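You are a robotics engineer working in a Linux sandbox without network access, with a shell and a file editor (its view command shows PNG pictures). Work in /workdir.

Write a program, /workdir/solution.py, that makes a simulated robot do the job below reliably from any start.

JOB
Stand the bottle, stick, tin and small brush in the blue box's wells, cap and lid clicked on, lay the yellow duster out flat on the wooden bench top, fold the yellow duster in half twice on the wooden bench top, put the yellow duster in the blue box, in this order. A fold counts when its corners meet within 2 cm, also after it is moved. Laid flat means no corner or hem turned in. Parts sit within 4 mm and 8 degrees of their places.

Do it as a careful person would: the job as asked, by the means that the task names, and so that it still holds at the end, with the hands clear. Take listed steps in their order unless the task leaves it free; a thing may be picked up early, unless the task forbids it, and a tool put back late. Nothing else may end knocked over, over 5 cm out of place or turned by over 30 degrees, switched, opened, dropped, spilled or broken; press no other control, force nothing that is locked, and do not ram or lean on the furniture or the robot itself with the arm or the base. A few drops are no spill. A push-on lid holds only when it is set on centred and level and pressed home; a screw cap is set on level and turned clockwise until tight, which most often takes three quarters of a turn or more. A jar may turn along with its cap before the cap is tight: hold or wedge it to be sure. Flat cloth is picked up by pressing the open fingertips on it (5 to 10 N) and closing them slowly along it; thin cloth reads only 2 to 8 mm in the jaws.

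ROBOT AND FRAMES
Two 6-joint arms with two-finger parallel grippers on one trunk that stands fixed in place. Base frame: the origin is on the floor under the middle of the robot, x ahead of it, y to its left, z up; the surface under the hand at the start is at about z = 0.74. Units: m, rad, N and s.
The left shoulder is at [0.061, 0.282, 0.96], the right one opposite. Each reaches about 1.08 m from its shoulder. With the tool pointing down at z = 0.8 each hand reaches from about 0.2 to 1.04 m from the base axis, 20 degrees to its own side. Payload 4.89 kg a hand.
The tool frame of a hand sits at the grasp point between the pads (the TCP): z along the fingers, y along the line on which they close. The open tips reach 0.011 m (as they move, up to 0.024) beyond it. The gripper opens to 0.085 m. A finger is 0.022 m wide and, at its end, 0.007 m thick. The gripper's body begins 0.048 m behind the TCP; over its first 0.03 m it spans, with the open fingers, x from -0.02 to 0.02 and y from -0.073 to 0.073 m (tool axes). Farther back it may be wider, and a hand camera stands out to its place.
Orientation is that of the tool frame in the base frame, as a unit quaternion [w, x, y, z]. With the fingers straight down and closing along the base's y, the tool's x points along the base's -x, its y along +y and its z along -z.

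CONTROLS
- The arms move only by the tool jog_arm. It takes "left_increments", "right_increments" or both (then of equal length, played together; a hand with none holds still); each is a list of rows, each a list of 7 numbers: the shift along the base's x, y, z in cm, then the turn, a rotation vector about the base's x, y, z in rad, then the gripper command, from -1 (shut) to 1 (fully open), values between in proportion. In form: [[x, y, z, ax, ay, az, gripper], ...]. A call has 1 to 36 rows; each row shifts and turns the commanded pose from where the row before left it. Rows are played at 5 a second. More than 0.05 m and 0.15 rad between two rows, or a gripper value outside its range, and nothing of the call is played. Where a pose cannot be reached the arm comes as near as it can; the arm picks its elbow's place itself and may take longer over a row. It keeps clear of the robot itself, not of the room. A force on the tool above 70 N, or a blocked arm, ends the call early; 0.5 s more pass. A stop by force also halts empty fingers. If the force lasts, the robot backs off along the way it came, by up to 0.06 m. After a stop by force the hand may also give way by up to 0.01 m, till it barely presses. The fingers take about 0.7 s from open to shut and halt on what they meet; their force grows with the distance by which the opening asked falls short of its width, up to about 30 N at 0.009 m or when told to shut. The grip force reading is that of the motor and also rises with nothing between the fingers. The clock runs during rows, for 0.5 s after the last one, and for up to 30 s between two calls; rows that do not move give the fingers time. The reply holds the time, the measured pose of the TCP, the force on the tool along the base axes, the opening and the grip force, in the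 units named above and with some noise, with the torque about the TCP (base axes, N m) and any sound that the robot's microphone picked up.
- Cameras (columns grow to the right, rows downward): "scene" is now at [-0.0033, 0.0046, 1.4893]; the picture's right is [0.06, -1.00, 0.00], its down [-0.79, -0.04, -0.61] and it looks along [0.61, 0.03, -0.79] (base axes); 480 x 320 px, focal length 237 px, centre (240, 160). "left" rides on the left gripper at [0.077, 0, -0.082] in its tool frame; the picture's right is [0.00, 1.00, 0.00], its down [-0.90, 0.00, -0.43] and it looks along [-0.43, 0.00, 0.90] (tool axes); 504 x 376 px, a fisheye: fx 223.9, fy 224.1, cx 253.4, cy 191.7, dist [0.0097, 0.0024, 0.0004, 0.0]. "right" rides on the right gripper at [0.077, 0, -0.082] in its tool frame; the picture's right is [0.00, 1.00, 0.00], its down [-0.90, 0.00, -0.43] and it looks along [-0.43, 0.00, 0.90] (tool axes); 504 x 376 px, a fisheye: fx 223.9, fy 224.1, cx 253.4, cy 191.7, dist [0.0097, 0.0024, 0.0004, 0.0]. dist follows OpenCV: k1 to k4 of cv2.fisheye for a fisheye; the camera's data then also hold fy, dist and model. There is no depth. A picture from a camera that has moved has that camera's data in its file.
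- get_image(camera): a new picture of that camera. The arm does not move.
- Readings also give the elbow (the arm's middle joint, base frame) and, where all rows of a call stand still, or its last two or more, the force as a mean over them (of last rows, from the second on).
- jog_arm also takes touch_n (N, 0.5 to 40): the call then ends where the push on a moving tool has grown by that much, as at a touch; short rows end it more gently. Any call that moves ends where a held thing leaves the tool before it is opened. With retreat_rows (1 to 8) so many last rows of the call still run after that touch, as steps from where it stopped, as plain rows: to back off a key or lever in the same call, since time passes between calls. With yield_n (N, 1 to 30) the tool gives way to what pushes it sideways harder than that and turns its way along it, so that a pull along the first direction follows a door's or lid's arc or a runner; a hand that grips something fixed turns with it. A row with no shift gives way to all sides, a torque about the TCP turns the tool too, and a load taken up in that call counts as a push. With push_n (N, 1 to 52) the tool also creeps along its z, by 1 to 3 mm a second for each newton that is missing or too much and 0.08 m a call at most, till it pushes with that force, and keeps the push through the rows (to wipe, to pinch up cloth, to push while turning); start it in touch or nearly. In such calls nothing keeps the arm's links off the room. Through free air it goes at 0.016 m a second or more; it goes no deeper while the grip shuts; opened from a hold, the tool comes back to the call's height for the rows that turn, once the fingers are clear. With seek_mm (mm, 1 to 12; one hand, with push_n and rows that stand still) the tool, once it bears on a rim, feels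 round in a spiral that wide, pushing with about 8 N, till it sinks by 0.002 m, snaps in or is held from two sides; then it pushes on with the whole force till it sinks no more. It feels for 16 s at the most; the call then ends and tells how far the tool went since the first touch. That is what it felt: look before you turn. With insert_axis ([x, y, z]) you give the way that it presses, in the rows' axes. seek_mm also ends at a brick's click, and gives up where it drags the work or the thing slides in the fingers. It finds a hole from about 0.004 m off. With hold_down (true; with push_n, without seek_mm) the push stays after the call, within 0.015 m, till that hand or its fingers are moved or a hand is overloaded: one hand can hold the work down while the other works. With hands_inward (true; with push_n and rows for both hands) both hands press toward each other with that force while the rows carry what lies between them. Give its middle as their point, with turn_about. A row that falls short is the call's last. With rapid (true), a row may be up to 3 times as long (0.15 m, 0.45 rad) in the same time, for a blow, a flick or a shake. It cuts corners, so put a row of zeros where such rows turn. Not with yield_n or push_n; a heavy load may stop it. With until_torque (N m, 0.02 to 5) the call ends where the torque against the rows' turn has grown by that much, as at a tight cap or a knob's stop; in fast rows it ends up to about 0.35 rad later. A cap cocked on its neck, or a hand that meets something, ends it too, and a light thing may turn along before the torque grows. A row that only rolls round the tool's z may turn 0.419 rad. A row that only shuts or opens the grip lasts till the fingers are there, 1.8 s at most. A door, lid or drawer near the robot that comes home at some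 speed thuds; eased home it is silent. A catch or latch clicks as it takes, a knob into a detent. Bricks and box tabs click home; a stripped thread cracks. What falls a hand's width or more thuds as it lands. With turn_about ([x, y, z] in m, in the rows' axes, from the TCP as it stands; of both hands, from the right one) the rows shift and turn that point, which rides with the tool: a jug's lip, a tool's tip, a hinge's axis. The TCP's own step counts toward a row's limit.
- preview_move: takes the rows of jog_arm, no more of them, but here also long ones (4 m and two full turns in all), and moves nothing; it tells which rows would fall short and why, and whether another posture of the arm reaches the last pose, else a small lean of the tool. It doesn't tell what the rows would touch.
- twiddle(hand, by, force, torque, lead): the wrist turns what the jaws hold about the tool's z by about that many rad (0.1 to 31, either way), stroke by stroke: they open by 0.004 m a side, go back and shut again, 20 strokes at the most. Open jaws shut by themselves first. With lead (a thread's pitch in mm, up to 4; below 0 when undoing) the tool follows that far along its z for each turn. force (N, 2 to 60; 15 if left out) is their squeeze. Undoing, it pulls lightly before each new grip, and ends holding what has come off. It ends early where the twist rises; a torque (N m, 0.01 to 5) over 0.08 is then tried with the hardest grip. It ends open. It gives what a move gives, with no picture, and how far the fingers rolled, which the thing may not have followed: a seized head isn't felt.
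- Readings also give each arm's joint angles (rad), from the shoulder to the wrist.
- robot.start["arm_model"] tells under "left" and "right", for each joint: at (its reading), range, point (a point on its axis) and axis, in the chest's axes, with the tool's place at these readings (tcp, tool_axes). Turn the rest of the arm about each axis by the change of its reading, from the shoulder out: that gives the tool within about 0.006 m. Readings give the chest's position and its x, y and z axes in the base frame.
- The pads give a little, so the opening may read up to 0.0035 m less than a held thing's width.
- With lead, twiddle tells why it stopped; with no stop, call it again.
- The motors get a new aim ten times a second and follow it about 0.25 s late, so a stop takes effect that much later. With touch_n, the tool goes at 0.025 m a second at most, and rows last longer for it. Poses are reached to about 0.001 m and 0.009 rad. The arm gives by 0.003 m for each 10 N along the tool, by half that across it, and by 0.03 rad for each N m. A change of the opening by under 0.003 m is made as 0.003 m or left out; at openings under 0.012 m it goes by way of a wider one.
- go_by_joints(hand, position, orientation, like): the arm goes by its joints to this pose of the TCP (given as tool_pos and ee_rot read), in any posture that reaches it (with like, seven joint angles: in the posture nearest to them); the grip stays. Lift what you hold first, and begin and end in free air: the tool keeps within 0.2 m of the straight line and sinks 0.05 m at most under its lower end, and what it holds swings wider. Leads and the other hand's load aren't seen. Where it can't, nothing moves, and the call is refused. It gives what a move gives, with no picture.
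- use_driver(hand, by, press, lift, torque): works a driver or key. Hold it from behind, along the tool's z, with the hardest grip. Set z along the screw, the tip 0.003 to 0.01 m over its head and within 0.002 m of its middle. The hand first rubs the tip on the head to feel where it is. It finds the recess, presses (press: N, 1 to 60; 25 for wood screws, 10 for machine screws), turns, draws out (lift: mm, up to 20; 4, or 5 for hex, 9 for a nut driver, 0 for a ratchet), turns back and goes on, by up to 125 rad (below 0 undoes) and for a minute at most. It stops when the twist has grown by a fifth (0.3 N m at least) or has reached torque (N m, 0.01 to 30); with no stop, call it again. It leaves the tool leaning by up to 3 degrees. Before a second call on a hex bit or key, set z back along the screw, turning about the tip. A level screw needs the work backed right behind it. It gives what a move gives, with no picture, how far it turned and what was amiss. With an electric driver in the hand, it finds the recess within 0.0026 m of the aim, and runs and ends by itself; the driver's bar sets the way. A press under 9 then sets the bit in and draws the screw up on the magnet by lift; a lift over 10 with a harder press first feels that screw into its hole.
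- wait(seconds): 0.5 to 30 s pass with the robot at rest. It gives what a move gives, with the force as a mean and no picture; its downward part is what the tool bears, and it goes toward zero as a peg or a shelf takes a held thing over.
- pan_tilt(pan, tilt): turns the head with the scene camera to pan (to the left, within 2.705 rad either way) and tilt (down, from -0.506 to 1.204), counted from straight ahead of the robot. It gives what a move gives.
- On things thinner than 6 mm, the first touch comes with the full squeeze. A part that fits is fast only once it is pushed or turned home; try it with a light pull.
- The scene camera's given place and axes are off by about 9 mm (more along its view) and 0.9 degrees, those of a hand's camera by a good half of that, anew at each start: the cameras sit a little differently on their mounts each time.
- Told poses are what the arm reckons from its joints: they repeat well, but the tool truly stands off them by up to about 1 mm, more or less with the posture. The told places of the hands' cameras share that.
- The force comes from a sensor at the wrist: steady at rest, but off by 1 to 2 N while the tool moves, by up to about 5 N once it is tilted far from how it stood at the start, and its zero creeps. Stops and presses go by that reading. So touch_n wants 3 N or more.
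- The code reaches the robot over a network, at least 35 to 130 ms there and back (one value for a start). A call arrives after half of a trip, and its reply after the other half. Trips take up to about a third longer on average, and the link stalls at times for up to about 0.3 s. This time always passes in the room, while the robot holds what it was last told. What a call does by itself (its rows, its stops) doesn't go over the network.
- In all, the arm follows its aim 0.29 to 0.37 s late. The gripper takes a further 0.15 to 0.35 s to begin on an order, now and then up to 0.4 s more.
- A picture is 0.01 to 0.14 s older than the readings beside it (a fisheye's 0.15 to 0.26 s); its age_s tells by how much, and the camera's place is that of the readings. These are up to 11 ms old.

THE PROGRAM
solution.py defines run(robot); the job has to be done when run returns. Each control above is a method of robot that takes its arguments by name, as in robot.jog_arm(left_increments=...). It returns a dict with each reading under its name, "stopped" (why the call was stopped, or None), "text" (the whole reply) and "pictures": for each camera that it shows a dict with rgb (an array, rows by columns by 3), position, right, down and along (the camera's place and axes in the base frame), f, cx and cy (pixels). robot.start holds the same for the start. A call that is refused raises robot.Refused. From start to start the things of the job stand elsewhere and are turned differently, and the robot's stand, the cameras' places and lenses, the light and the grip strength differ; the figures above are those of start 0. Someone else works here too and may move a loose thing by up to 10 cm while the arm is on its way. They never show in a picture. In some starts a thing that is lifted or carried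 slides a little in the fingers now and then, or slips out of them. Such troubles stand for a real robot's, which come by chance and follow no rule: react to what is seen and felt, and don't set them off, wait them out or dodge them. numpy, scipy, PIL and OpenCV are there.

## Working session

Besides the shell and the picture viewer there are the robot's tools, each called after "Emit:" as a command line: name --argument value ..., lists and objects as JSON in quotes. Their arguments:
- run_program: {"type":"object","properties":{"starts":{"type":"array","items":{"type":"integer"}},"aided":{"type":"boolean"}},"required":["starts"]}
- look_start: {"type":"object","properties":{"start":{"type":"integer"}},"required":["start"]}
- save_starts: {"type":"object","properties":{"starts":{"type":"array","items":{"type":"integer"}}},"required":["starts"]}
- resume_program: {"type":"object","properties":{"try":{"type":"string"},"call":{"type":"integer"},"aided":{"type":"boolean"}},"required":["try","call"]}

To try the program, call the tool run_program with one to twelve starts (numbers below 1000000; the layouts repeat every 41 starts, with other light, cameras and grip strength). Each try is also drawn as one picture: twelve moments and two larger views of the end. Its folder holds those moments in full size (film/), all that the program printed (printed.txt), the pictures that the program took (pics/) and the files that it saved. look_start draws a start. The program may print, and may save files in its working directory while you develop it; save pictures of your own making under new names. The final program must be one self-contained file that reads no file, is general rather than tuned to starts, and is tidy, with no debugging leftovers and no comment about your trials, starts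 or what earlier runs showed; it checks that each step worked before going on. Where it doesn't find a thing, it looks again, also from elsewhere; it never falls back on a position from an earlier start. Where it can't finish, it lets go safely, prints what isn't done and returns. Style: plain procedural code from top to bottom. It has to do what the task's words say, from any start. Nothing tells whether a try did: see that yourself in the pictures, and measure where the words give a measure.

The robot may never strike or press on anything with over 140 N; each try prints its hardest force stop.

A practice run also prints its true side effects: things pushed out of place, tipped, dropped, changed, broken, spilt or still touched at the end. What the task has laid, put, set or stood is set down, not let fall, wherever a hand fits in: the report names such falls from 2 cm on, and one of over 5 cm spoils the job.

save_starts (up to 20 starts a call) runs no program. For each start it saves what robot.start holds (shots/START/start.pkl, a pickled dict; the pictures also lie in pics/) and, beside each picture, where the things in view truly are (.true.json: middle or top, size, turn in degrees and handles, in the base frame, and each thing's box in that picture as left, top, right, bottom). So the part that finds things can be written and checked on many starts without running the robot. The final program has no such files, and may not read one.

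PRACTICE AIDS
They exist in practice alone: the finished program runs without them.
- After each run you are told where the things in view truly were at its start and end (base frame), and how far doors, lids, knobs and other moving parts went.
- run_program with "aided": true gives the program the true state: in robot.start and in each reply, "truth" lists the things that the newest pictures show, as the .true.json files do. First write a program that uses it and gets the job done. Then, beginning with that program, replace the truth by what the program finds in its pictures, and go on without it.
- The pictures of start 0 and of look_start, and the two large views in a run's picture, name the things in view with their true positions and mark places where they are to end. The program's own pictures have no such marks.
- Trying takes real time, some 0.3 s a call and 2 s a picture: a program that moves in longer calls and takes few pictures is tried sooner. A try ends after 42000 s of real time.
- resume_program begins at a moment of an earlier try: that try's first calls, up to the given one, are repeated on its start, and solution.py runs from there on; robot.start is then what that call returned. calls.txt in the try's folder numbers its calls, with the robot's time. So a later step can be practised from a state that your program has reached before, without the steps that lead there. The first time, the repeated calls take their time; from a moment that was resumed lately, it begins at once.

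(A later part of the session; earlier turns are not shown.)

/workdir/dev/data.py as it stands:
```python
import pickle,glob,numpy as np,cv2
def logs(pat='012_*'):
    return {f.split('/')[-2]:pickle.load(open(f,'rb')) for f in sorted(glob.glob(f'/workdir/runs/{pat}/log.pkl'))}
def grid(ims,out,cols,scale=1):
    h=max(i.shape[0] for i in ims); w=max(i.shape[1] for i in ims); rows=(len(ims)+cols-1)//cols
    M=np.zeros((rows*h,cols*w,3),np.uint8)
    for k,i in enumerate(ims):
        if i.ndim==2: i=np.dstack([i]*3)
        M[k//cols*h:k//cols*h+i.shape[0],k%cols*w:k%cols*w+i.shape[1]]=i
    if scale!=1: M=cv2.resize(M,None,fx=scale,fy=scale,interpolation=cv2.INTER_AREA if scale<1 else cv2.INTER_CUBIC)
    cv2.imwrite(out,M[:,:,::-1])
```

```bash
cd /workdir/dev; cat p8_fold.py p9_run.py build.sh dbg.py dbg_cloth.py dbg_skip.py show.py
```

```text
# ---------------------------------------------------------------- folding the duster and putting it away

def hang_over_end(shape, lane):
    """Slide the duster till its near edge hangs a little over the bench's end; returns its shape, as if it lay flat."""
    hems = {hand: shape.far[hand] - shape.near[hand] for hand in HANDS}
    length, first_yaw = shape.sides[0], shape.yaw
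    for _ in range(3):
        near = (shape.near["left"] + shape.near["right"]) / 2
        askew = bearing(shape.near["left"] - shape.near["right"]) - math.pi / 2
        place = near + min(0.09, 0.6 * length) * heading(askew)[:2]
        goal = np.array([min(0.09, 0.6 * length) - OVERHANG, lane])
        slide(place, 0.0, goal - place, -askew)
        shape = see_shape((length / 2, lane), length)
        shape.near = {hand: shape.far[hand] - hems[hand] @ plane_axes(shape.yaw - first_yaw) for hand in HANDS}
        if all(abs(shape.near[hand][0] + OVERHANG) < 0.005 for hand in HANDS):
            break
    return shape


def clamp_attitude(hand, tilt, splay):
    """Yaw and lean, counted from the bench, of jaws that point along it, tilted up from the vertical."""
    splay *= -SIDE[hand]
    return splay - SIDE[hand] * math.pi / 2, tilt * heading(splay)[:2]


def scoop_pose(place, height, yaw, lean, width):
    """The pose in which the lower finger's tip is at this height over a place."""
    yaw, lean = st.bench_yaw + yaw, bench_lean(lean)
    _, y, z = attitude(yaw, lean).as_matrix().T
    return on_bench(*place, TABLE + height) + width / 2 * y * np.sign(y[2]) - tip_length(width) * z, yaw, lean


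def can_follow(paths):
    rows = path_rows(paths, 1.0, 1.0)
    return "fall short" not in st.robot.preview_move(**{hand + "_increments": rows[hand] for hand in rows})["text"]


def clamp_edge(shape):
    """Scoop the overhanging edge up and take it flat between the jaws, near its ends; returns how the hands hold it."""
    width, across = 0.055, {hand: shape.near[hand][1] - SIDE[hand] * INSET for hand in HANDS}
    for hand in HANDS:
        st.grip[hand] = grip_command(width)
    lead({hand: [tip_pose(hand, (-0.02, across[hand] + 0.05 * SIDE[hand]), 0.17, *clamp_attitude(hand, 0.4, 0.2))]
          for hand in HANDS}, 0.045)
    for left, right in CLAMPS:
        holds = {"left": clamp_attitude("left", *left), "right": clamp_attitude("right", *right)}
        way_in = {hand: [scoop_pose((u, across[hand]), height, *holds[hand], width)
                         for u, height in ((-0.045, 0.04), (-0.04, -0.026), (-0.012, -0.026))] for hand in HANDS}
        if can_follow(way_in):
            break
    else:
        raise Trouble("the hands cannot get at the duster's edge")
    lead(way_in)
    lead({hand: [scoop_pose((u, across[hand]), height, *holds[hand], width) for u, height in SCOOP] for hand in HANDS}, 0.008)
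    rows = {}
    for hand in HANDS:
        widths = [width, 0.045, 0.035, 0.025, 0.014, 0.0]
        way = [tool_position(hand)] + [scoop_pose((SCOOP[-1][0], across[hand]), SCOOP[-1][1], *holds[hand], w)[0]
                                       for w in widths[1:]]
        rows[hand] = [[*(100 * (b - a)), 0, 0, 0, grip_command(w)] for a, b, w in zip(way, way[1:], widths[1:])]
        rows[hand] += [[0.0] * 6 + [-1.0]] * 4
    play(rows)
    if not all(holds_cloth(hand) for hand in HANDS):
        raise Trouble("the jaws did not catch the duster's edge")
    return holds


def blend(first, second, share):
    return tuple(a + share * (b - a) for a, b in zip(first, second))


def release_edge(way):
    """Open the jaws and brush the edge down along way with the finger behind it."""
    set_jaws(HANDS, 0.03)
    step = [*(100 * way @ plane_axes(st.bench_yaw) / 4), 0.1, 0, 0, 0, grip_command(0.03)]
    play({hand: still_rows(hand, 2) + [step] * 4 for hand in HANDS})
    lift_off(HANDS)


def fold(shape, lane, thickness):
    """Fold the duster's near half over its far half; returns its new shape."""
    length, width = shape.sides
    shape = hang_over_end(shape, lane)
    holds, paths = clamp_edge(shape), {}
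    for hand in HANDS:
        start = tip_place(hand)
        goal = shape.far[hand] - (start - shape.near[hand]) * [1, -1] - [LANDING, 0.0]
        upright = -SIDE[hand] * math.pi / 2, np.array([0.0, 0.3 * (hand == "right" and width < 0.2)])
        paths[hand] = [tip_pose(hand, start + share * (goal - start), height + share * thickness, *blend(holds[hand], upright, turned))
                       for share, height, turned in ((0.05, 0.035, 0.35), (0.2, 0.07, 0.7), (0.5, 0.085, 1), (0.75, 0.055, 1),
                                                     (0.9, 0.022, 1), (1, 0.01, 1))]
    lead(paths, 0.02)
    release_edge(np.array([0.045, 0.0]))
    park("right")
    shape = see_shape((0.7 * length, lane), max(length / 2, width) * 0.8)
    if shape.sides[0] > length / 2 + 0.012 or shape.sides[1] > width + 0.015:
        raise Trouble("the corners of the fold do not meet")
    return shape


def quarter_turn(shape, lane):
    """Turn the folded duster so that its left edge is the near one; returns its new shape."""
    length = shape.sides[1]
    middle = np.array([length / 2 + 0.03, lane])
    slide(shape.middle, shape.yaw, middle - shape.middle, math.pi / 2 - shape.yaw)
    return see_shape(middle, length)


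def put_in_box(shape, lane):
    """Carry the folded duster by its open edge, which keeps the corners together, and lay it in the box."""
    shape = hang_over_end(shape, lane)
    holds, paths = clamp_edge(shape), {}
    turn, span = st.box_yaw - st.bench_yaw, span_held()
    for hand in HANDS:
        start = tip_place(hand)
        upright = -SIDE[hand] * math.pi / 2, np.array([0.0, 0.3 * (hand == "right")])
        paths[hand] = [tip_pose(hand, start + [u, 0.0], height, *blend(holds[hand], upright, turned))
                       for u, height, turned in ((0.01, 0.04, 0.3), (0.06, 0.12, 0.6), (0.1, 0.2, 0.7))]
        for u, height, tilt in ((0.05, 0.2, 0.3), (0.05, 0.15, 0.3), (0.01, 0.11, 0.35), (-0.04, 0.06, 0.45), (-0.082, 0.026, 0.5)):
            paths[hand].append(tip_pose(hand, bench_uv(in_box(u, SIDE[hand] * span / 2, 0.0)), height, upright[0] + turn,
                                        (upright[1] + [tilt, 0.0]) @ plane_axes(turn)))
    lead(paths, 0.02)
    release_edge(-0.015 * heading(turn)[:2])
    park("right")
    return shape_of(see_duster("left", bench_uv(in_box(-0.04, 0.0, 0.0)), 0.25))


def pack_duster():
    st.patches.pop("duster", None)
    st.lane = LANE
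    for _ in range(2):
        try:
            shape = fold(lay_out(), st.lane, 0.003)
            shape = fold(quarter_turn(shape, st.lane - 0.04), st.lane - 0.04, 0.007)
            put_in_box(quarter_turn(shape, st.lane - 0.04), st.lane - 0.04)
            return
        except Trouble as trouble:
            print("duster:", trouble)
            put_duster_down()
    raise Trouble("the duster is not folded and in the box")


# ---------------------------------------------------------------- the job

def begin(robot):
    st.robot, st.heard, st.done, st.rounds = robot, [], [], 0
    st.grip, st.load = {hand: 1.0 for hand in HANDS}, {hand: None for hand in HANDS}
    st.mounts, st.mistakes = {hand: [] for hand in HANDS}, {name: [] for name in PARTS}
    st.places, st.patches = {}, {}
    keep(robot.start)


def run(robot):
    begin(robot)
    try:
        first_look()
        for name in PARTS:
            pack_part(name)
        pack_duster()
    except Trouble as trouble:
        print("Not done:", trouble)
    for hand in HANDS:
        park(hand)
#!/bin/sh
cd /workdir/dev; cat p[0-9]*.py "$@" > ../solution.py; python3 -m py_compile ../solution.py && (python3 -m pyflakes ../solution.py 2>/dev/null | head); wc -l ../solution.py


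# ---- development wrapper (never part of the final program)
import pickle as _pk, time as _tm
_LOG=[]; _T={}; _F=open('say.txt','w')
_print=print
def print(*a,**k):
    _print(*a,**k)
    if not k: _print(*a,file=_F,flush=True)
class _Spy:
    def __init__(s,r): s.r=r; s.start=r.start; s.Refused=r.Refused; s.n=0; s.note(r.start)
    def note(s,r):
        for t in r.get('truth') or []: _T[t['name']]=t
    def __getattr__(s,k):
        f=getattr(s.r,k)
        def g(**kw):
            r=f(**kw); s.note(r); s.n+=1
            if k=='get_image':
                h=kw['camera']; import inspect
                e=dict(call=s.n,tag='/'.join(x.function for x in inspect.stack(0)[1:5] if x.function not in('look','run','_run','<module>')),hand=h,pic=r['pictures'][h],truth=dict(_T),fresh=[t['name'] for t in r.get('truth') or []],
                       st=_pk.loads(_pk.dumps({k:v for k,v in vars(st).items() if k not in('robot','reply')})))
                if h in HANDS: e.update(pos=tool_position(h),rot=tool_rotation(h).as_matrix(),opening=opening(h))
                _LOG.append(e)
            elif k!='preview_move':
                if r.get('stopped') and 'changed by as much' not in r['stopped']: print('  [%d] STOP'%s.n,r['stopped'][:90])
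                if 'out of reach' in r['text']: print('  [%d] SHORT'%s.n,r['text'][r['text'].index('out of reach')-11:][:170].replace(', approached as far as the arm can','').replace('\n',' '))
                for l in r['text'].splitlines():
                    if l.startswith('heard') and 'snap' not in l: print('  [%d]'%s.n,l)
            return r
        return g
def say(*a): print('[%d %.0fs p%d]'%(st.robot.n,st.reply['time_s'],len(_LOG)-1),*[np.round(x,4).tolist() if isinstance(x,(np.ndarray,float)) else x for x in a],file=_F,flush=True)
def trace(name,show=lambda a,r:()):
    f=globals()[name]
    def g(*a,**k):
        r=f(*a,**k); say(name,*show(a,r)); return r
    globals()[name]=g
_TN={'bottle':'cleaner bottle','stick':'filler stick','tin':'wax tin','brush':'seam brush','cap':'bottle cap','lid':'tin lid'}
def _err(n,p): return (1000*(np.array(p)-_T[_TN[n]]['centre'])[:2]).round(1) if _TN[n] in _T else None
_run=run
def run(robot):
    try: _run(_Spy(robot))
    finally: _pk.dump(_LOG,open('log.pkl','wb'))
def _mm(p): return ' '.join('%.0f'%(1000*x) for x in p)
def _C(): return np.array([[*bench_uv(np.array(c)),c[2]-TABLE] for c in _T['yellow duster']['own_corners']])
def _cs(tag='',cam='scene'):
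    for c in ([cam] if isinstance(cam,str) else cam or []): st.robot.get_image(camera=c)
    d=_T.get('yellow duster')
    if d: say(tag,' | '.join(_mm(c) for c in _C()),'open',d['lies_open'])
def _tips(): return 'tips '+' / '.join(_mm([*tip_place(h),(tool_position(h)+tool_rotation(h).apply([0,0,0.0236]))[2]-TABLE])+' op %.1f F %s'%(1000*opening(h),np.round(st.reply[h+'_ft_force']).astype(int).tolist()) for h in HANDS)
def after(name,cam='scene',show=lambda a,r:''):
    f=globals()[name]
    def g(*a,**k):
        r=f(*a,**k); _cs('%s %s'%(name,show(a,r)),cam); return r
    globals()[name]=g
def before(name,cam='scene',show=lambda a:''):
    f=globals()[name]
    def g(*a,**k):
        _cs('pre-%s %s'%(name,show(a)),cam); return f(*a,**k)
    globals()[name]=g
after('see_duster',None)
trace('shape_of',lambda a,r:('sides',_mm(r.sides),'yaw %.1f'%math.degrees(r.yaw),'gap %.0f'%(1000*r.gap),'near',*[_mm(r.near[h])+',' for h in HANDS],'far',*[_mm(r.far[h])+',' for h in HANDS]))
trace('pinch',lambda a,r:(a[0],_mm(bench_uv(a[1])),round(a[2]-st.bench_yaw,2),'op',opening(a[0])))
after('lift_and_stretch','scene',lambda a,r:'%.3f'%r)
after('clamp_edge',HANDS,lambda a,r:'%s '%[round(float(np.linalg.norm(r[h][1])),2) for h in HANDS]+_tips())
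before('release_edge',HANDS,lambda a:_tips())
def _spread():
    C=_C(); return round(1000*max(np.linalg.norm(a-b) for a in C for b in C))
_pb=put_in_box
def put_in_box(*a):
    r=_pb(*a); print('IN BOX spread',_spread()); return r
# resume after the parts phase
def _run(robot):
    robot.start=dict(robot.start); begin(robot)
    st.grip={h:grip_command(opening(h)) for h in HANDS}
    robot.start['pictures']=robot.get_image(camera='scene')['pictures']
    first_look(); st.done=list(PARTS); survey()
    try: lay_out()
    except Trouble as t: print('Not done',t)
# show.py [-n cols] [-s size] run:idx,idx ... : hand pictures rectified on the bench (raw with r suffix), scene pictures cropped
from lib import *
a=sys.argv[1:]; N=6; S=200; U,V,H=0.17,0.5,0.24
while a[0][0]=='-':
    if a[0]=='-n': N=int(a[1])
    if a[0]=='-s': S=int(a[1])
    if a[0]=='-c': U,V,H=map(float,a[1].split(','))
    a=a[2:]
ims=[]
for x in a:
    r,idx=x.split(':'); r=r.replace('s','_start'); log=load(r)
    for i in idx.split(','):
        e=log[int(i.rstrip('r'))]; cell=2*H/S
        if e['hand'] in HANDS and i[-1]!='r':
            v=use(e); pts=grid_points(on_bench(U,V,TABLE+0.002),st.bench_yaw,H,H,cell/2)
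            im=cv2.resize(np.clip(sample(v.rgb,project(v,pts)),0,255).astype(np.uint8),(S,S),interpolation=cv2.INTER_AREA)
            for c in e['truth']['yellow duster']['own_corners']:
                u,w=bench_uv(np.array(c)); cv2.circle(im,(int((w-V+H)/cell),int((u-U+H)/cell)),2,(0,0,255),-1)
            im=np.ascontiguousarray(im[::-1,::-1])
        elif e['hand'] in HANDS: im=cv2.resize(np.ascontiguousarray(e['pic']['rgb'][30:300,117:387]),(S,S),interpolation=cv2.INTER_AREA)
        else: im=cv2.resize(np.ascontiguousarray(e['pic']['rgb'][10:190,100:280]),(S,S),interpolation=cv2.INTER_CUBIC)
        cv2.putText(im,'%s:%s'%(r[9:],i),(2,12),0,0.42,(255,255,255)); ims.append(im)
while len(ims)%N and len(ims)>N: ims.append(ims[0]*0)
cv2.imwrite('/tmp/m.png',np.vstack([np.hstack(ims[k:k+N]) for k in range(0,len(ims),N)])[...,::-1])
```

```bash
cd /workdir/dev; cat p5_parts.py; cat lib.py
```

```text
# ---------------------------------------------------------------- the parts

def grip_width(name, turn):
    """The width of a part between jaws whose yaw is turned by this much from the part's own."""
    size = PARTS[name].size
    return 2 * (size[int(abs(math.cos(turn)) > 0.7)] if np.ndim(size) else size)


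def grasp_pose(name, place, yaw, tilt, width):
    """The pose that holds an upright part, the fingers tilted about the line on which they close."""
    part, lean = PARTS[name], tilt * heading(yaw)[:2]
    contact = place + (part.height - part.depth + 0.006 * math.cos(tilt) + 0.011 * abs(math.sin(tilt))) * UP
    return contact - attitude(yaw, lean).apply([0, 0, tip_length(width) - 0.006]), yaw, lean


def room_for(hand, position, yaw, lean, width, cylinders):
    """The gripper's clearance in this pose, or None if the arm cannot come down to it from above."""
    if can_reach(hand, position, yaw, lean) and can_reach(hand, position + 0.08 * UP, yaw, lean):
        return clearance(gripper_balls(position, yaw, lean, width), cylinders)
    return None


def seat_yaws(name, turn):
    """The yaws in which a hand may set the part in, the best first."""
    if name == "brush":
        return [st.box_yaw + turn, st.box_yaw + turn + math.pi]
    return [st.box_yaw + side * (math.pi / 2 + off) for off in (0, 0.4, -0.4, 0.8, -0.8) for side in (1, -1)]


def seating_yaw(hand, name, turn, tilt):
    """The yaw in which the hand has most room to set the part in, or None."""
    width, cylinders = grip_width(name, turn), posts(name, "box", "duster", *PARTS[name].closes[:1])
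    rooms = [(room_for(hand, *grasp_pose(name, seat(name), yaw, tilt, width), width + 0.01, cylinders), yaw)
             for yaw in seat_yaws(name, turn)]
    rooms = [(min(room, 0.006), yaw) for room, yaw in rooms if room is not None and room > 0.001]
    return max(rooms, key=lambda option: option[0])[1] if rooms else None


def plan_grasp(name, *leaving_out):
    """The hand, its turn from the part's yaw and its tilt that take the part best and can also set it in."""
    place, part_yaw = st.places[name]
    cylinders, options = posts(name, *leaving_out), []
    cylinders = cylinders[np.hypot(*(cylinders[:, :2] - place[:2]).T) < 0.2]
    turns = np.arange(4) * math.pi / 2 if name == "brush" else np.arange(24) * math.pi / 12
    for tilt in sorted(np.arange(-8, 9) / 10, key=abs):
        if options and min(options)[0] < abs(tilt):
            break
        for hand in HANDS:
            for turn in turns:
                width = grip_width(name, turn)
                position, yaw, lean = grasp_pose(name, place, part_yaw + turn, tilt, width)
                room = room_for(hand, position, yaw, lean, width + 0.012, np.r_[cylinders, np.zeros((1, 4))])
                if room is not None and room > 0.0005 and seating_yaw(hand, name, turn, tilt) is not None:
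                    cost = (abs(tilt) + 25 * max(0.0, 0.012 - room) + 0.05 * (hand == "right") + 4 * (width - 0.02)
                            + 0.04 * abs(wrap(yaw - arm_heading(hand, position))))
                    options.append((cost - 4 * (grip_width(name, 0.0) - 0.02), hand, turn, tilt))
    return min(options)[1:] if options else None


def check_hold(hand, width):
    if not width - 0.007 < opening(hand) < width + 0.002:
        raise Trouble("the part is not in the %s hand" % hand)


def cloth_at_fingers(view, middle, yaw, width):
    """Whether the view shows the duster where the fingers would close on a low part."""
    if middle[2] > TABLE + 0.032:
        return False
    swept = [grid_points(middle + side * (width / 2 + 0.003) * heading(yaw + math.pi / 2), yaw, 0.012, 0.006, 0.003)
             for side in (-1, 1)]
    return any(np.nanmean(sample(likeness(view, YELLOW), project(view, points))) > 0.08 for points in swept)


def take(name):
    """Pick a part up; returns the hand, its turn from the part's yaw and its tilt."""
    plan, height = plan_grasp(name) or plan_grasp(name, "duster"), 0.05
    for _ in range(6):
        if plan is None:
            raise Trouble("there is no way to take hold of the %s" % name)
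        hand, turn, tilt = plan
        width = grip_width(name, turn)
        place, yaw = st.places[name]
        position, tool_yaw, lean = grasp_pose(name, place, yaw + turn, tilt, width)
        st.grip[hand] = grip_command(width + 0.012)
        go(hand, position + (PARTS[name].depth + height) * UP, tool_yaw, lean)
        view = look(hand)
        found = measure_part(view, name, place)
        if found is None:
            st.mistakes[name].append(place)
            raise Trouble("the %s is not where it was" % name)
        st.places[name] = found[0], yaw + wrap(found[1] - yaw, math.pi)
        if height < 0.05 and flat_distance(found[0], place) < 0.004:
            break
        if flat_distance(found[0], place) > 0.006:
            plan = plan_grasp(name) or plan_grasp(name, "duster")
        height = 0.022
    place, yaw = st.places[name]
    position, tool_yaw, lean = grasp_pose(name, place, yaw + turn, tilt, width)
    if cloth_at_fingers(view, place + (PARTS[name].height - PARTS[name].depth / 2) * UP, tool_yaw, width):
        pull_duster_from(place)
        raise Trouble("the duster lay on the %s" % name)
    settle(hand, at_height(position, tool_position(hand)[2]), tool_yaw, lean)
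    if settle(hand, position, tool_yaw, lean, 0.005, touch_n=8):
        raise Trouble("the fingers met something on their way to the %s" % name)
    set_jaws([hand], width - 0.002)
    play({hand: [[0.0] * 6 + [-1.0]] * 2})
    check_hold(hand, width)
    to_tool = tool_rotation(hand).inv()
    st.load[hand] = name, to_tool.apply(place - tool_position(hand)) * [1, 0, 1], to_tool * Rotation.from_euler("z", yaw)
    return hand, turn, tilt


def carrying_pose(hand, foot, yaw):
    """The pose of the hand in which its load stands upright at foot, with the hand at about this yaw."""
    _, offset, turn = st.load[hand]
    rotation = turn.inv()
    rotation = Rotation.from_euler("z", yaw - yaw_and_lean(rotation)[0]) * rotation
    return (foot - rotation.apply(offset), *yaw_and_lean(rotation))


def load_foot(hand):
    return tool_position(hand) + tool_rotation(hand).apply(st.load[hand][1])


def measure_load(hand, view):
    """See whether the part has slid or tipped between the fingers, and if so take it as it now sits."""
    name, _, turn = st.load[hand]
    before = tool_rotation(hand) * turn
    if name != "brush":
        before = before * Rotation.from_euler("z", bearing(turn.inv().apply([0, 1, 0])) - math.pi / 2)
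    across = np.abs((before.inv() * tool_rotation(hand)).apply([0, 1, 0]))[:2] > 0.7
    spans = [*np.where(across, 0.001, 0.01), 0.012, *(0.15 * across), 0]
    foot, rotation, quality = fit_part(view, name, load_foot(hand), before, spans)
    points = silhouette(PARTS[name].tiers, before.inv().apply(view.position - load_foot(hand)))[0]
    moved = project(view, foot + rotation.apply(points)) - project(view, load_foot(hand) + before.apply(points))
    if quality > 0.2 and np.linalg.norm(moved, axis=1).mean() > 4.5:
        to_tool = tool_rotation(hand).inv()
        st.load[hand] = name, to_tool.apply(foot - tool_position(hand)), to_tool * rotation


def find_seat(view, name):
    """Where the view shows that the part's foot belongs, or None."""
    part = PARTS[name]
    if part.well:
        found = fit_wells(view) or (find_box([view], grid_points(st.box, st.box_yaw, 0.13, 0.13, 0.01))
                                    and fit_box(view) and fit_wells(view))
        return seat(name) if found else None
    found = measure_part(view, part.closes[0], seat(part.closes[0]), FOAM - WELL_FLOOR)
    return found and found[0] + part.closes[1] * UP


def lower_load(hand, target, yaw, entry):
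    """Lower the load till it bears; returns how far its foot then is above the target."""
    settle(hand, *carrying_pose(hand, at_height(target, load_foot(hand)[2]), yaw))
    if not settle(hand, *carrying_pose(hand, target + (entry + 0.006) * UP, yaw), 0.005, touch_n=6):
        play({hand: [[0, 0, -0.2, 0, 0, 0, -1.0]] * int(entry / 0.002 + 7)}, touch_n=5)
    return load_foot(hand)[2] - target[2]


def release(hand, width):
    """Open the fingers a little and lift them off."""
    name = st.load[hand][0]
    st.places[name], st.load[hand] = (load_foot(hand), st.box_yaw), None
    set_jaws([hand], width + 0.01)
    play({hand: still_rows(hand, 2)})
    shift(hand, (PARTS[name].depth + 0.02) * UP, 0.02)


def set_in(hand, name, turn, tilt):
    """Carry the held part to its well, or onto the part that it closes, and let go of it there."""
    part, width = PARTS[name], grip_width(name, turn)
    entry = FOAM - WELL_FLOOR if part.well else PARTS[part.closes[0]].height - part.closes[1]
    for attempt in range(2):
        yaw = seating_yaw(hand, name, turn, tilt)
        if yaw is None:
            break
        hover = seat(name) + (entry + 0.03) * UP + (0.025 + np.max(part.size)) * heading(yaw)
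        cylinders = posts(name)
        while clearance(load_balls(hand, *carrying_pose(hand, hover, yaw)), cylinders) < 0.015:
            hover += 0.005 * UP
        go(hand, *carrying_pose(hand, hover, yaw), 0.03)
        check_hold(hand, width)
        view = look(hand)
        if attempt:
            measure_load(hand, view)
        target = find_seat(view, name)
        if target is None:
            break
        yaw += wrap(st.box_yaw + turn - yaw, math.pi) * (name == "brush")
        short = lower_load(hand, target, yaw, entry)
        check_hold(hand, width)
        if short > 0.005:
            play({hand: still_rows(hand, 30)}, push_n=8, seek_mm=4, insert_axis=[0, 0, -1])
            short = load_foot(hand)[2] - target[2]
        if short < 0.005 + 0.002 * bool(part.well):
            release(hand, width)
            return
        shift(hand, 0.02 * UP, 0.01)
    raise Trouble("the %s did not go in" % name)


def press_home(hand, name):
    """Press a cap or lid on with the shut fingertips, till it clicks."""
    top = st.places[name][0] + PARTS[name].height * UP
    yaw = seating_yaw(hand, name, 0.0, 0.0)
    st.grip[hand] = -1.0
    go(hand, top + (tip_length(0.0) + 0.02) * UP, yaw)
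    play({hand: still_rows(hand, 4)})
    settle(hand, top + (tip_length(0.0) + 0.005) * UP, yaw)
    play({hand: [[0, 0, -0.2, 0, 0, 0, -1.0]] * 10}, touch_n=4)
    for force in (30, 50):
        play({hand: still_rows(hand, 10)}, push_n=force)
        if any("snap" in line or "click" in line for line in st.heard):
            break
    shift(hand, 0.03 * UP, 0.015)
    if not any("snap" in line or "click" in line for line in st.heard):
        raise Trouble("the %s did not click on" % name)


def check_seated(hand, name):
    """Look at a part that has been set in."""
    yaw = tool_yaw(hand)
    st.grip[hand] = 1.0
    go(hand, at_height(seat(name) + 0.04 * heading(yaw), 0.9), yaw)
    found = measure_part(look(hand), name, seat(name), FOAM - WELL_FLOOR if PARTS[name].well else 0.0)
    if found is None or flat_distance(found[0], seat(name)) > 0.008:
        raise Trouble("the %s does not sit in its place" % name)
    st.places[name] = found


def put_down(hand):
    """Set what the hand holds on a free spot of the bench top, or just open it if it holds nothing."""
    if st.load[hand] is not None and opening(hand) > 0.015:
        name, yaw = st.load[hand][0], tool_yaw(hand)
        cylinders, spots = posts(name), bench_points(0.02)[3:-3, 3:-3].reshape(-1, 3)
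        for spot in sorted(spots, key=lambda spot: flat_distance(spot, tool_position(hand))):
            if clearance(np.array([[*spot, 0.07]]), cylinders) > 0 and can_reach(hand, *carrying_pose(hand, spot, yaw)):
                go(hand, *carrying_pose(hand, spot + 0.02 * UP, yaw), 0.03)
                lower_load(hand, spot, yaw, 0.0)
                release(hand, opening(hand))
                return
    st.load[hand] = None
    if st.grip[hand] < -0.9:
        set_jaws([hand], opening(hand) + 0.012)
    if tool_position(hand)[2] < 0.9:
        shift(hand, 0.06 * UP, 0.02)


def pack_part(name):
    """Stand one part in its well, or click it onto the part that it closes."""
    for attempt in range(6):
        try:
            if attempt or not st.rounds:
                survey()
            if name not in st.places:
                raise Trouble("the %s was not found" % name)
            hand, turn, tilt = take(name)
            st.heard = []
            set_in(hand, name, turn, tilt)
            if not PARTS[name].well:
                press_home(hand, name)
            check_seated(hand, name)
            st.done.append(name)
            return
        except Trouble as trouble:
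            print("%s: %s" % (name, trouble))
            for hand in HANDS:
                put_down(hand)
    raise Trouble("the %s is not in the box" % name)
import glob,pickle,sys
for f in sorted(glob.glob('/workdir/dev/p[0-9]*.py')): exec(compile(open(f).read(),f,'exec'))
from data import logs,grid
np.set_printoptions(suppress=True,linewidth=170,precision=2)
st.mount={c:np.zeros(6) for c in ('left','right','scene')}
def start(s): return pickle.load(open(f'/workdir/shots/{s}/start.pkl','rb'))
def zoom(view,box,k,pts=(),cols=((255,0,0),(0,255,0),(0,255,255))):
    x0,y0,x1,y1=[int(b) for b in box]; im=np.pad(view.rgb,((200,200),(200,200),(0,0)))[y0+200:y1+200,x0+200:x1+200]
    im=np.ascontiguousarray(np.clip(cv2.resize(im,None,fx=k,fy=k,interpolation=cv2.INTER_CUBIC),0,255).astype(np.uint8))
    for P,c in zip(pts,cols):
        for p in P: cv2.circle(im,tuple(np.round(((p-[x0,y0]+0.5)*k-0.5)*16).astype(int).tolist()),14,c,-1,cv2.LINE_AA,4)
    return im
BIAS=np.zeros(6)
def views(log):
    """entries get .v (calibrated view)"""
    M={}
    for h in HANDS:
        es=[e for e in log if e.get('hand')==h and e['opening']>0.084][:2]
        if es: M[h]=np.mean([find_mount(make_view(e['pic'],np.zeros(3),np.eye(3),np.zeros(6)))[0] for e in es],0)+BIAS
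    for e in log:
        p=e['pic']
        if e.get('hand') in HANDS: e['v']=make_view(p,e['pos']+e['rot']@CAMERA_AT,e['rot']@CAMERA_AXES,M[e['hand']])
        else: e['v']=make_view(p,np.array(p['position']),np.array([p['right'],p['down'],p['along']]).T,np.zeros(6))
    return log
def setbench(T):
    b=T['wooden bench top']; st.bench_yaw=a=math.radians(b['yaw'])
    st.bench_corner=np.array(b['top'])-0.75*heading(a)-0.40*heading(a+math.pi/2)
def vlogs():
    import os
    if not os.path.exists('/tmp/vlogs.pkl'): pickle.dump({k:views(l) for k,l in logs().items()},open('/tmp/vlogs.pkl','wb'))
    return pickle.load(open('/tmp/vlogs.pkl','rb'))
TN={'bottle':'cleaner bottle','stick':'filler stick','tin':'wax tin','brush':'seam brush','cap':'bottle cap','lid':'tin lid'}
def bench_pts(cell=0.02): return grid_points(on_bench(0.35,0.39),st.bench_yaw,0.345,0.38,cell)
def load(run):
    """log of a dbg run; entries get .v; use(e) restores st"""
    log=pickle.load(open(f'/workdir/runs/{run}/log.pkl','rb'))
    for e in log:
        if e['hand'] in HANDS:
            M=[x for x in log[::-1] if x['st']['mounts'][e['hand']]][0]['st']['mounts'][e['hand']]; b=max(q for _,q in M)
            e['v']=make_view(e['pic'],e['pos']+e['rot']@CAMERA_AT,e['rot']@CAMERA_AXES,np.mean([m for m,q in M if q>0.8*b],0))
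    return log
def use(e):
    vars(st).update(pickle.loads(pickle.dumps(e['st']))); h=e['hand']; x,y,z,w=Rotation.from_matrix(e['rot']).as_quat()
    st.reply={h+'_tool_pos':e['pos'],h+'_ee_rot':[w,x,y,z],h+'_opening':e['opening']}
    return add_tints(e['v'],bench_points(0.015))
def runs(pat): return [f.split('/')[-2] for f in sorted(glob.glob(f'/workdir/runs/{pat}/log.pkl'))]
```

```bash
cd /workdir/runs; ls | tail -15 | tr '\n' ' '; cat 044_start13/say.txt | cut -c1-200; nproc; free -g | head -2
```

```text
043_start18 043_start2 043_start39 044_start0 044_start1 044_start10 044_start13 044_start18 044_start2 044_start26 044_start3 044_start32 044_start39 044_start40 044_start5 [186 311s p28] see_duster  130 489 10 | 191 530 4 | 144 341 1 | 82 367 1 open 0.26
[190 328s p28] pinch left 161 496 -2.43 op 0.0053
[195 342s p29] see_duster  144 615 6 | 87 706 38 | 217 576 1 | 273 444 8 open 0.32
[202 364s p29] pinch left 230 457 2.66 op 0.0021
[207 380s p30] see_duster  278 517 1 | 255 490 1 | 178 637 1 | 179 643 1 open 0.27
[214 406s p30] pinch left 257 522 2.02 op 0.0038
[219 422s p31] see_duster  62 686 38 | 170 495 1 | 280 506 4 | 304 551 17 open 0.29
[226 446s p31] pinch left 240 516 1.96 op 0.0024
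[231 461s p32] see_duster  285 485 21 | 144 684 22 | 83 689 1 | 199 608 10 open 0.25
duster: no corner of the duster was found
[240 477s p33] see_duster  284 483 19 | 156 685 1 | 84 689 1 | 199 608 10 open 0.26
[244 496s p33] pinch left 245 498 2.75 op 0.0038
[249 513s p34] see_duster  85 696 72 | 219 466 1 | 321 449 1 | 247 484 25 open 0.28
[256 534s p34] pinch left 286 472 2.57 op 0.0018
[261 550s p35] see_duster  304 408 2 | 185 645 3 | 158 603 2 | 274 577 6 open 0.29
[265 562s p35] pinch right 280 442 2.18 op 0.0021
[268 567s p36] lift_and_stretch 0.318 258 258 276 | 61 465 203 | -28 497 87 | 158 349 27 open 0.13
[274 578s p37] see_duster  403 412 39 | 175 568 1 | 13 576 2 | 174 333 1 open 0.74
[278 594s p37] pinch left 158 375 0.76 op 0.0018
[281 602s p38] lift_and_stretch 0.234 255 360 337 | 232 406 111 | 284 680 91 | 254 657 286 open 0.14
[287 615s p39] see_duster  -50 365 27 | 173 396 1 | 170 704 2 | -8 622 -129 open 0.63
[290 623s p39] shape_of sides 212 279 yaw -8.9 gap 40 near 7 678, -35 425, far 176 662, 171 399,
[298 637s p40] see_duster  55 360 3 | 300 392 1 | 292 699 1 | -9 629 0 open 0.83
[298 637s p40] shape_of sides 307 272 yaw 12.1 gap 36 near -9 626, 52 370, far 289 697, 311 435,
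duster: the duster does not lie flat
Not done: the duster is not folded and in the box
2
               total        used        free      shared  buff/cache   available
Mem:               3           0           3           0           0           3
```

```bash
cd /workdir/dev; rm -f /tmp/m.png; python3 show.py -n 5 -s 300 044s13:28,29,30,31,32,35,36,37,38,40
```

```text
(no output)
```

View /tmp/m.png

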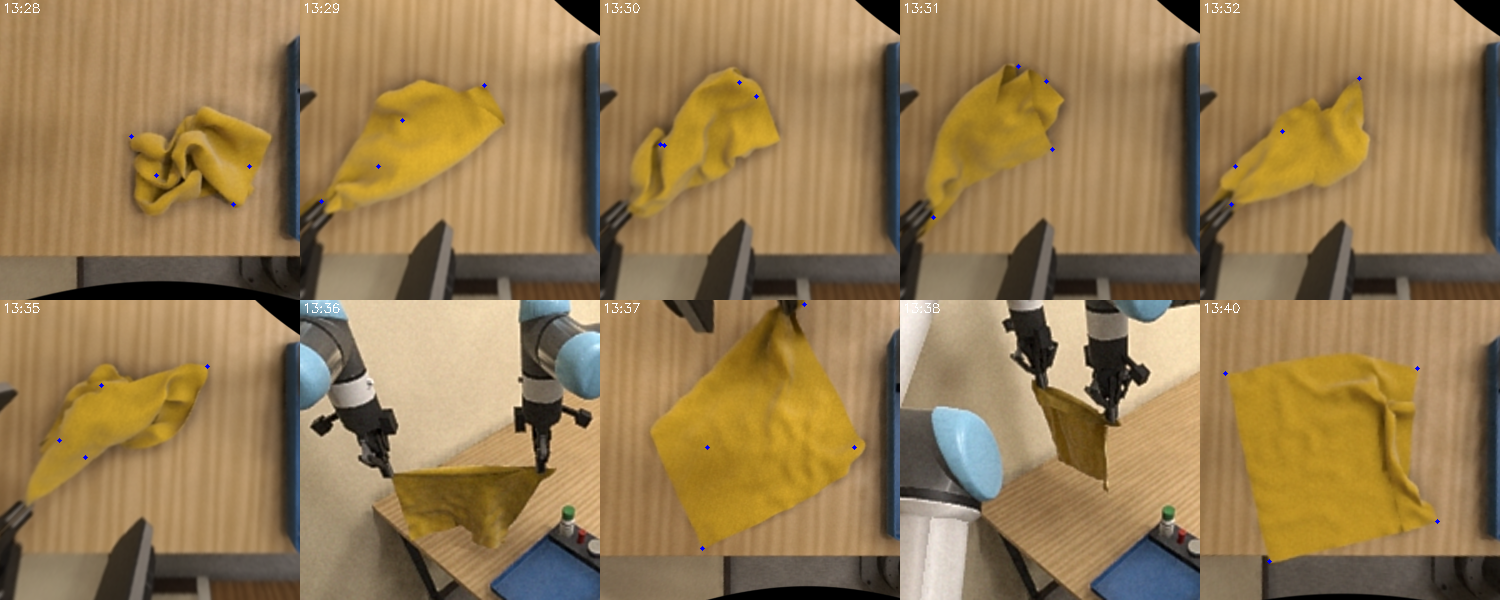

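```bash
cd /workdir/dev
grep -h "STOP" ../runs/044_start*/say.txt | cut -c1-140 | sed 's/\[[0-9]*\]//' | sort | uniq -c; grep -n "left the tool" -r ../runs/044_start2/*.txt | cut -c1-400 | head -3; sed -n 1,30p ../runs/044_start2/calls.txt | cut -c1-200 | head -5; ls ../runs/044_start2
```

```text
      3    STOP stopped in row 10 (right hand): the held thing left the tool; the commanded pose is now th
      1    STOP stopped in row 15 (left hand): it sank and bears again, or is held from two sides; the com
      1    STOP stopped in row 2 (right hand): the held thing left the tool; the commanded pose is now the
      1    STOP stopped in row 23 (left hand): the held thing left the tool; the commanded pose is now the
      1    STOP stopped in row 25 (left hand): the held thing left the tool; the commanded pose is now the
../runs/044_start2/printed.txt:2:  [237] STOP stopped in row 10 (right hand): the held thing left the tool; the commanded pose is now th
../runs/044_start2/say.txt:9:  [237] STOP stopped in row 10 (right hand): the held thing left the tool; the commanded pose is now th
1 4.3 s jog_arm
2 6.7 s jog_arm
3 7.6 s jog_arm
4 7.7 s get_image
5 11.7 s jog_arm
calls.txt
film
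film.png
log.pkl
pics
printed.txt
say.txt
solution.py
```

```bash
cd /workdir/dev; cat p2_vision.py | sed -n 1,139p
```

```text
# ---------------------------------------------------------------- pictures

def make_view(picture, position, axes, mount):
    """A picture with its camera's data, corrected for how the camera sits on its mount."""
    return SimpleNamespace(
        rgb=np.asarray(picture["rgb"], np.float32), position=position + axes @ mount[:3],
        axes=axes @ Rotation.from_rotvec(mount[3:]).as_matrix(), dist=picture.get("dist"),
        focal=np.array([picture["f"], picture.get("fy", picture["f"])]),
        centre=np.array([picture["cx"], picture["cy"]]))


def in_lens(view, local):
    """Pixels of points given in the camera's own axes."""
    across = np.hypot(local[..., 0], local[..., 1]) + 1e-12
    if view.dist is None:
        scale = 1 / np.maximum(local[..., 2], 1e-3)
    else:
        angle = np.arctan2(across, local[..., 2])
        scale = angle * np.polyval([*view.dist[::-1], 1.0], angle ** 2) / across
    return view.centre + view.focal * local[..., :2] * scale[..., None]


def project(view, points):
    return in_lens(view, (points - view.position) @ view.axes)


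def sample(image, pixels, outside=0.0):
    flat = pixels.reshape(-1, 2).astype(np.float32)
    rows = np.pad(flat, ((0, -len(flat) % 1024), (0, 0))).reshape(-1, 1024, 2)
    values = cv2.remap(image, rows, None, cv2.INTER_LINEAR, borderValue=(outside,) * 4)
    return values.reshape(-1, *image.shape[2:])[:len(flat)].reshape(pixels.shape[:-1] + image.shape[2:])


def edge_profiles(image, pixels, normals, reach):
    """Offsets along the normals, and how fast the image changes at each of them."""
    offsets = np.arange(-reach - 2, reach + 2.01, 0.25)
    line = pixels[:, None] + offsets[:, None] * normals[:, None]
    tangents = (normals[:, ::-1] * [1, -1])[:, None]
    values = np.mean([sample(image, line + side * tangents) for side in (-1.0, 0.0, 1.0)], 0)
    return offsets[8:-8], gaussian_filter1d(values, 3.0, axis=1, order=1)[:, 8:-8] * 4


def search_outline(image, outline, guess, spans, rising):
    """The numbers, each within its span of the guess, that lay the outline on the clearest edges."""
    pixels, normals = outline(guess)
    moves = np.array([outline(guess + nudge)[0] - pixels for nudge in np.diag(spans) / 100]) * 100
    counts = np.minimum(np.round(np.linalg.norm(moves, axis=2).mean(1) / 1.5), 14).astype(int)
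    tries = np.stack(np.meshgrid(*[np.arange(-n, n + 1) / max(n, 1) for n in counts]), -1).reshape(-1, len(guess))
    tried = pixels + np.tensordot(tries, moves, 1)
    light = cv2.GaussianBlur(np.log(image + 8), (0, 0), 1.0)
    change = sample(light, tried + 1.5 * normals) - sample(light, tried - 1.5 * normals)
    clearness = np.tanh(3 * (change.mean(2) if rising else np.linalg.norm(change, axis=2))).mean(1)
    return guess + tries[np.argmax(clearness)] * spans


def fit_outline(image, outline, guess, spans, spread, rising=False):
    """Fit the numbers of outline(numbers) -> (pixels, outward normals) to the image's edges.

    Returns the numbers and the share of the outline under which an edge was found.
    """
    spread = np.add(spread, 1e-5)
    numbers = guess = search_outline(image, outline, np.array(guess, float), np.array(spans, float), rising)
    for reach in (5, 3, 2, 1.5):
        pixels, normals = outline(numbers)
        offsets, slopes = edge_profiles(image, pixels, normals, reach)
        strength = np.maximum(slopes.mean(2), 0) if rising else np.linalg.norm(slopes, axis=2)
        peak = np.clip(np.argmax(strength * np.exp(-0.3 * (offsets / reach) ** 2), 1), 1, len(offsets) - 2)
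        before, at, after = (strength[np.arange(len(peak)), peak + k] for k in (-1, 0, 1))
        found = offsets[peak] + 0.125 * (after - before) / np.maximum(2 * at - before - after, 1e-6)
        weight = np.minimum(at / (np.median(at) + 1e-6), 1.0) * (at > np.maximum(before, after))
        jacobian = np.array([np.sum((outline(numbers + nudge)[0] - pixels) * normals, 1)
                             for nudge in np.diag(spread) / 100]).T * 100
        step = np.zeros(len(numbers))
        for tolerance in np.array([1.0, 0.6, 0.4, 0.25, 0.2, 0.2]) * reach:
            trust = weight / (tolerance ** 2 + (found - jacobian @ step) ** 2)
            step = np.linalg.solve(jacobian.T @ (trust[:, None] * jacobian) + np.eye(len(step)),
                                   jacobian.T @ (trust * found) + (guess - numbers) / spread)
        numbers = numbers + step * spread
    return numbers, float(np.mean((np.abs(found - jacobian @ step) < 0.9) & (weight > 0.15)))


def in_picture(to_pixels, points, tangents, outward):
    """Pixels of outline points and the outline's outward normals there."""
    pixels = to_pixels(points)
    normals = (to_pixels(points + 1e-4 * tangents) - pixels)[..., ::-1] * [1, -1]
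    side = np.sign(np.sum(normals * (to_pixels(points + 1e-4 * outward) - pixels), -1))
    return pixels, normals * (side / (np.linalg.norm(normals, axis=-1) + 1e-12))[..., None]


def straight_edges(edges, count):
    """Points, tangents and outward directions along edges given as (start, end, outward)."""
    start, end, outward = (np.repeat(np.array(column, float), count, 0) for column in zip(*edges))
    share = np.tile(np.linspace(0.12, 0.88, count), len(edges))[:, None]
    return start + share * (end - start), (end - start) / np.linalg.norm(end - start, axis=1)[:, None], outward


def rim(size, z=0.0, count=32):
    """Points, tangents and outward directions round a level circle (radius) or rectangle (half sides)."""
    if np.ndim(size):
        x, y = size
        return straight_edges([((s * x, -y, z), (s * x, y, z), (s, 0, 0)) for s in (-1, 1)]
                              + [((-x, s * y, z), (x, s * y, z), (0, s, 0)) for s in (-1, 1)], count // 4)
    outward = np.array([heading((k + 0.5) * 2 * math.pi / count) for k in range(count)])
    return size * outward + z * UP, np.cross(UP, outward), outward


def joined(*outlines):
    return tuple(np.concatenate(column) for column in zip(*outlines))


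def gripper_outline():
    """The edges of the open pads and of the palm that a hand's camera sees, in that camera's axes."""
    near, far, tip, middle, back = 0.01054, -0.00834, 0.0081, -0.01, -0.0281
    edges = []
    for side in (-1, 1):
        inner, outer, palm = side * 0.04156, side * 0.0496, side * 0.01495
        edges += [((near, inner, tip), (near, outer, tip), (1, 0, 1)),
                  ((near, inner, tip), (far, inner, tip), (0, -side, 1)),
                  ((far, inner, tip), (far, inner, middle), (0, -side, 0)),
                  ((far, inner, middle), (far, inner, back), (0, -side, 0)),
                  ((far, inner, back), (far, (inner + outer) / 2, back), (-1, 0, -1)),
                  ((near, outer, tip), (near, outer, 0.0), (0, side, 0)),
                  ((0.0121, palm, -0.0497), (0.0121, palm / 2, -0.0497), (0, 0, 1)),
                  ((0.0121, palm, -0.0497), (0.0121, palm, -0.0517), (0, side, 0))]
    points, tangents, outward = straight_edges(edges, 6)
    return (points - CAMERA_AT) @ CAMERA_AXES, tangents @ CAMERA_AXES, outward @ CAMERA_AXES


def find_mount(view):
    """How a hand's camera sits on its mount, from where it shows the open gripper; and how well that fits."""
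    edges = gripper_outline()

    def outline(mount):
        turn = Rotation.from_rotvec(mount[3:]).as_matrix()
        return in_picture(lambda points: in_lens(view, (points - mount[:3]) @ turn), *edges)

    return fit_outline(view.rgb, outline, np.zeros(6), [0.011] * 3 + [0] * 3, [0.005] * 3 + [0.007] * 3, rising=True)
```

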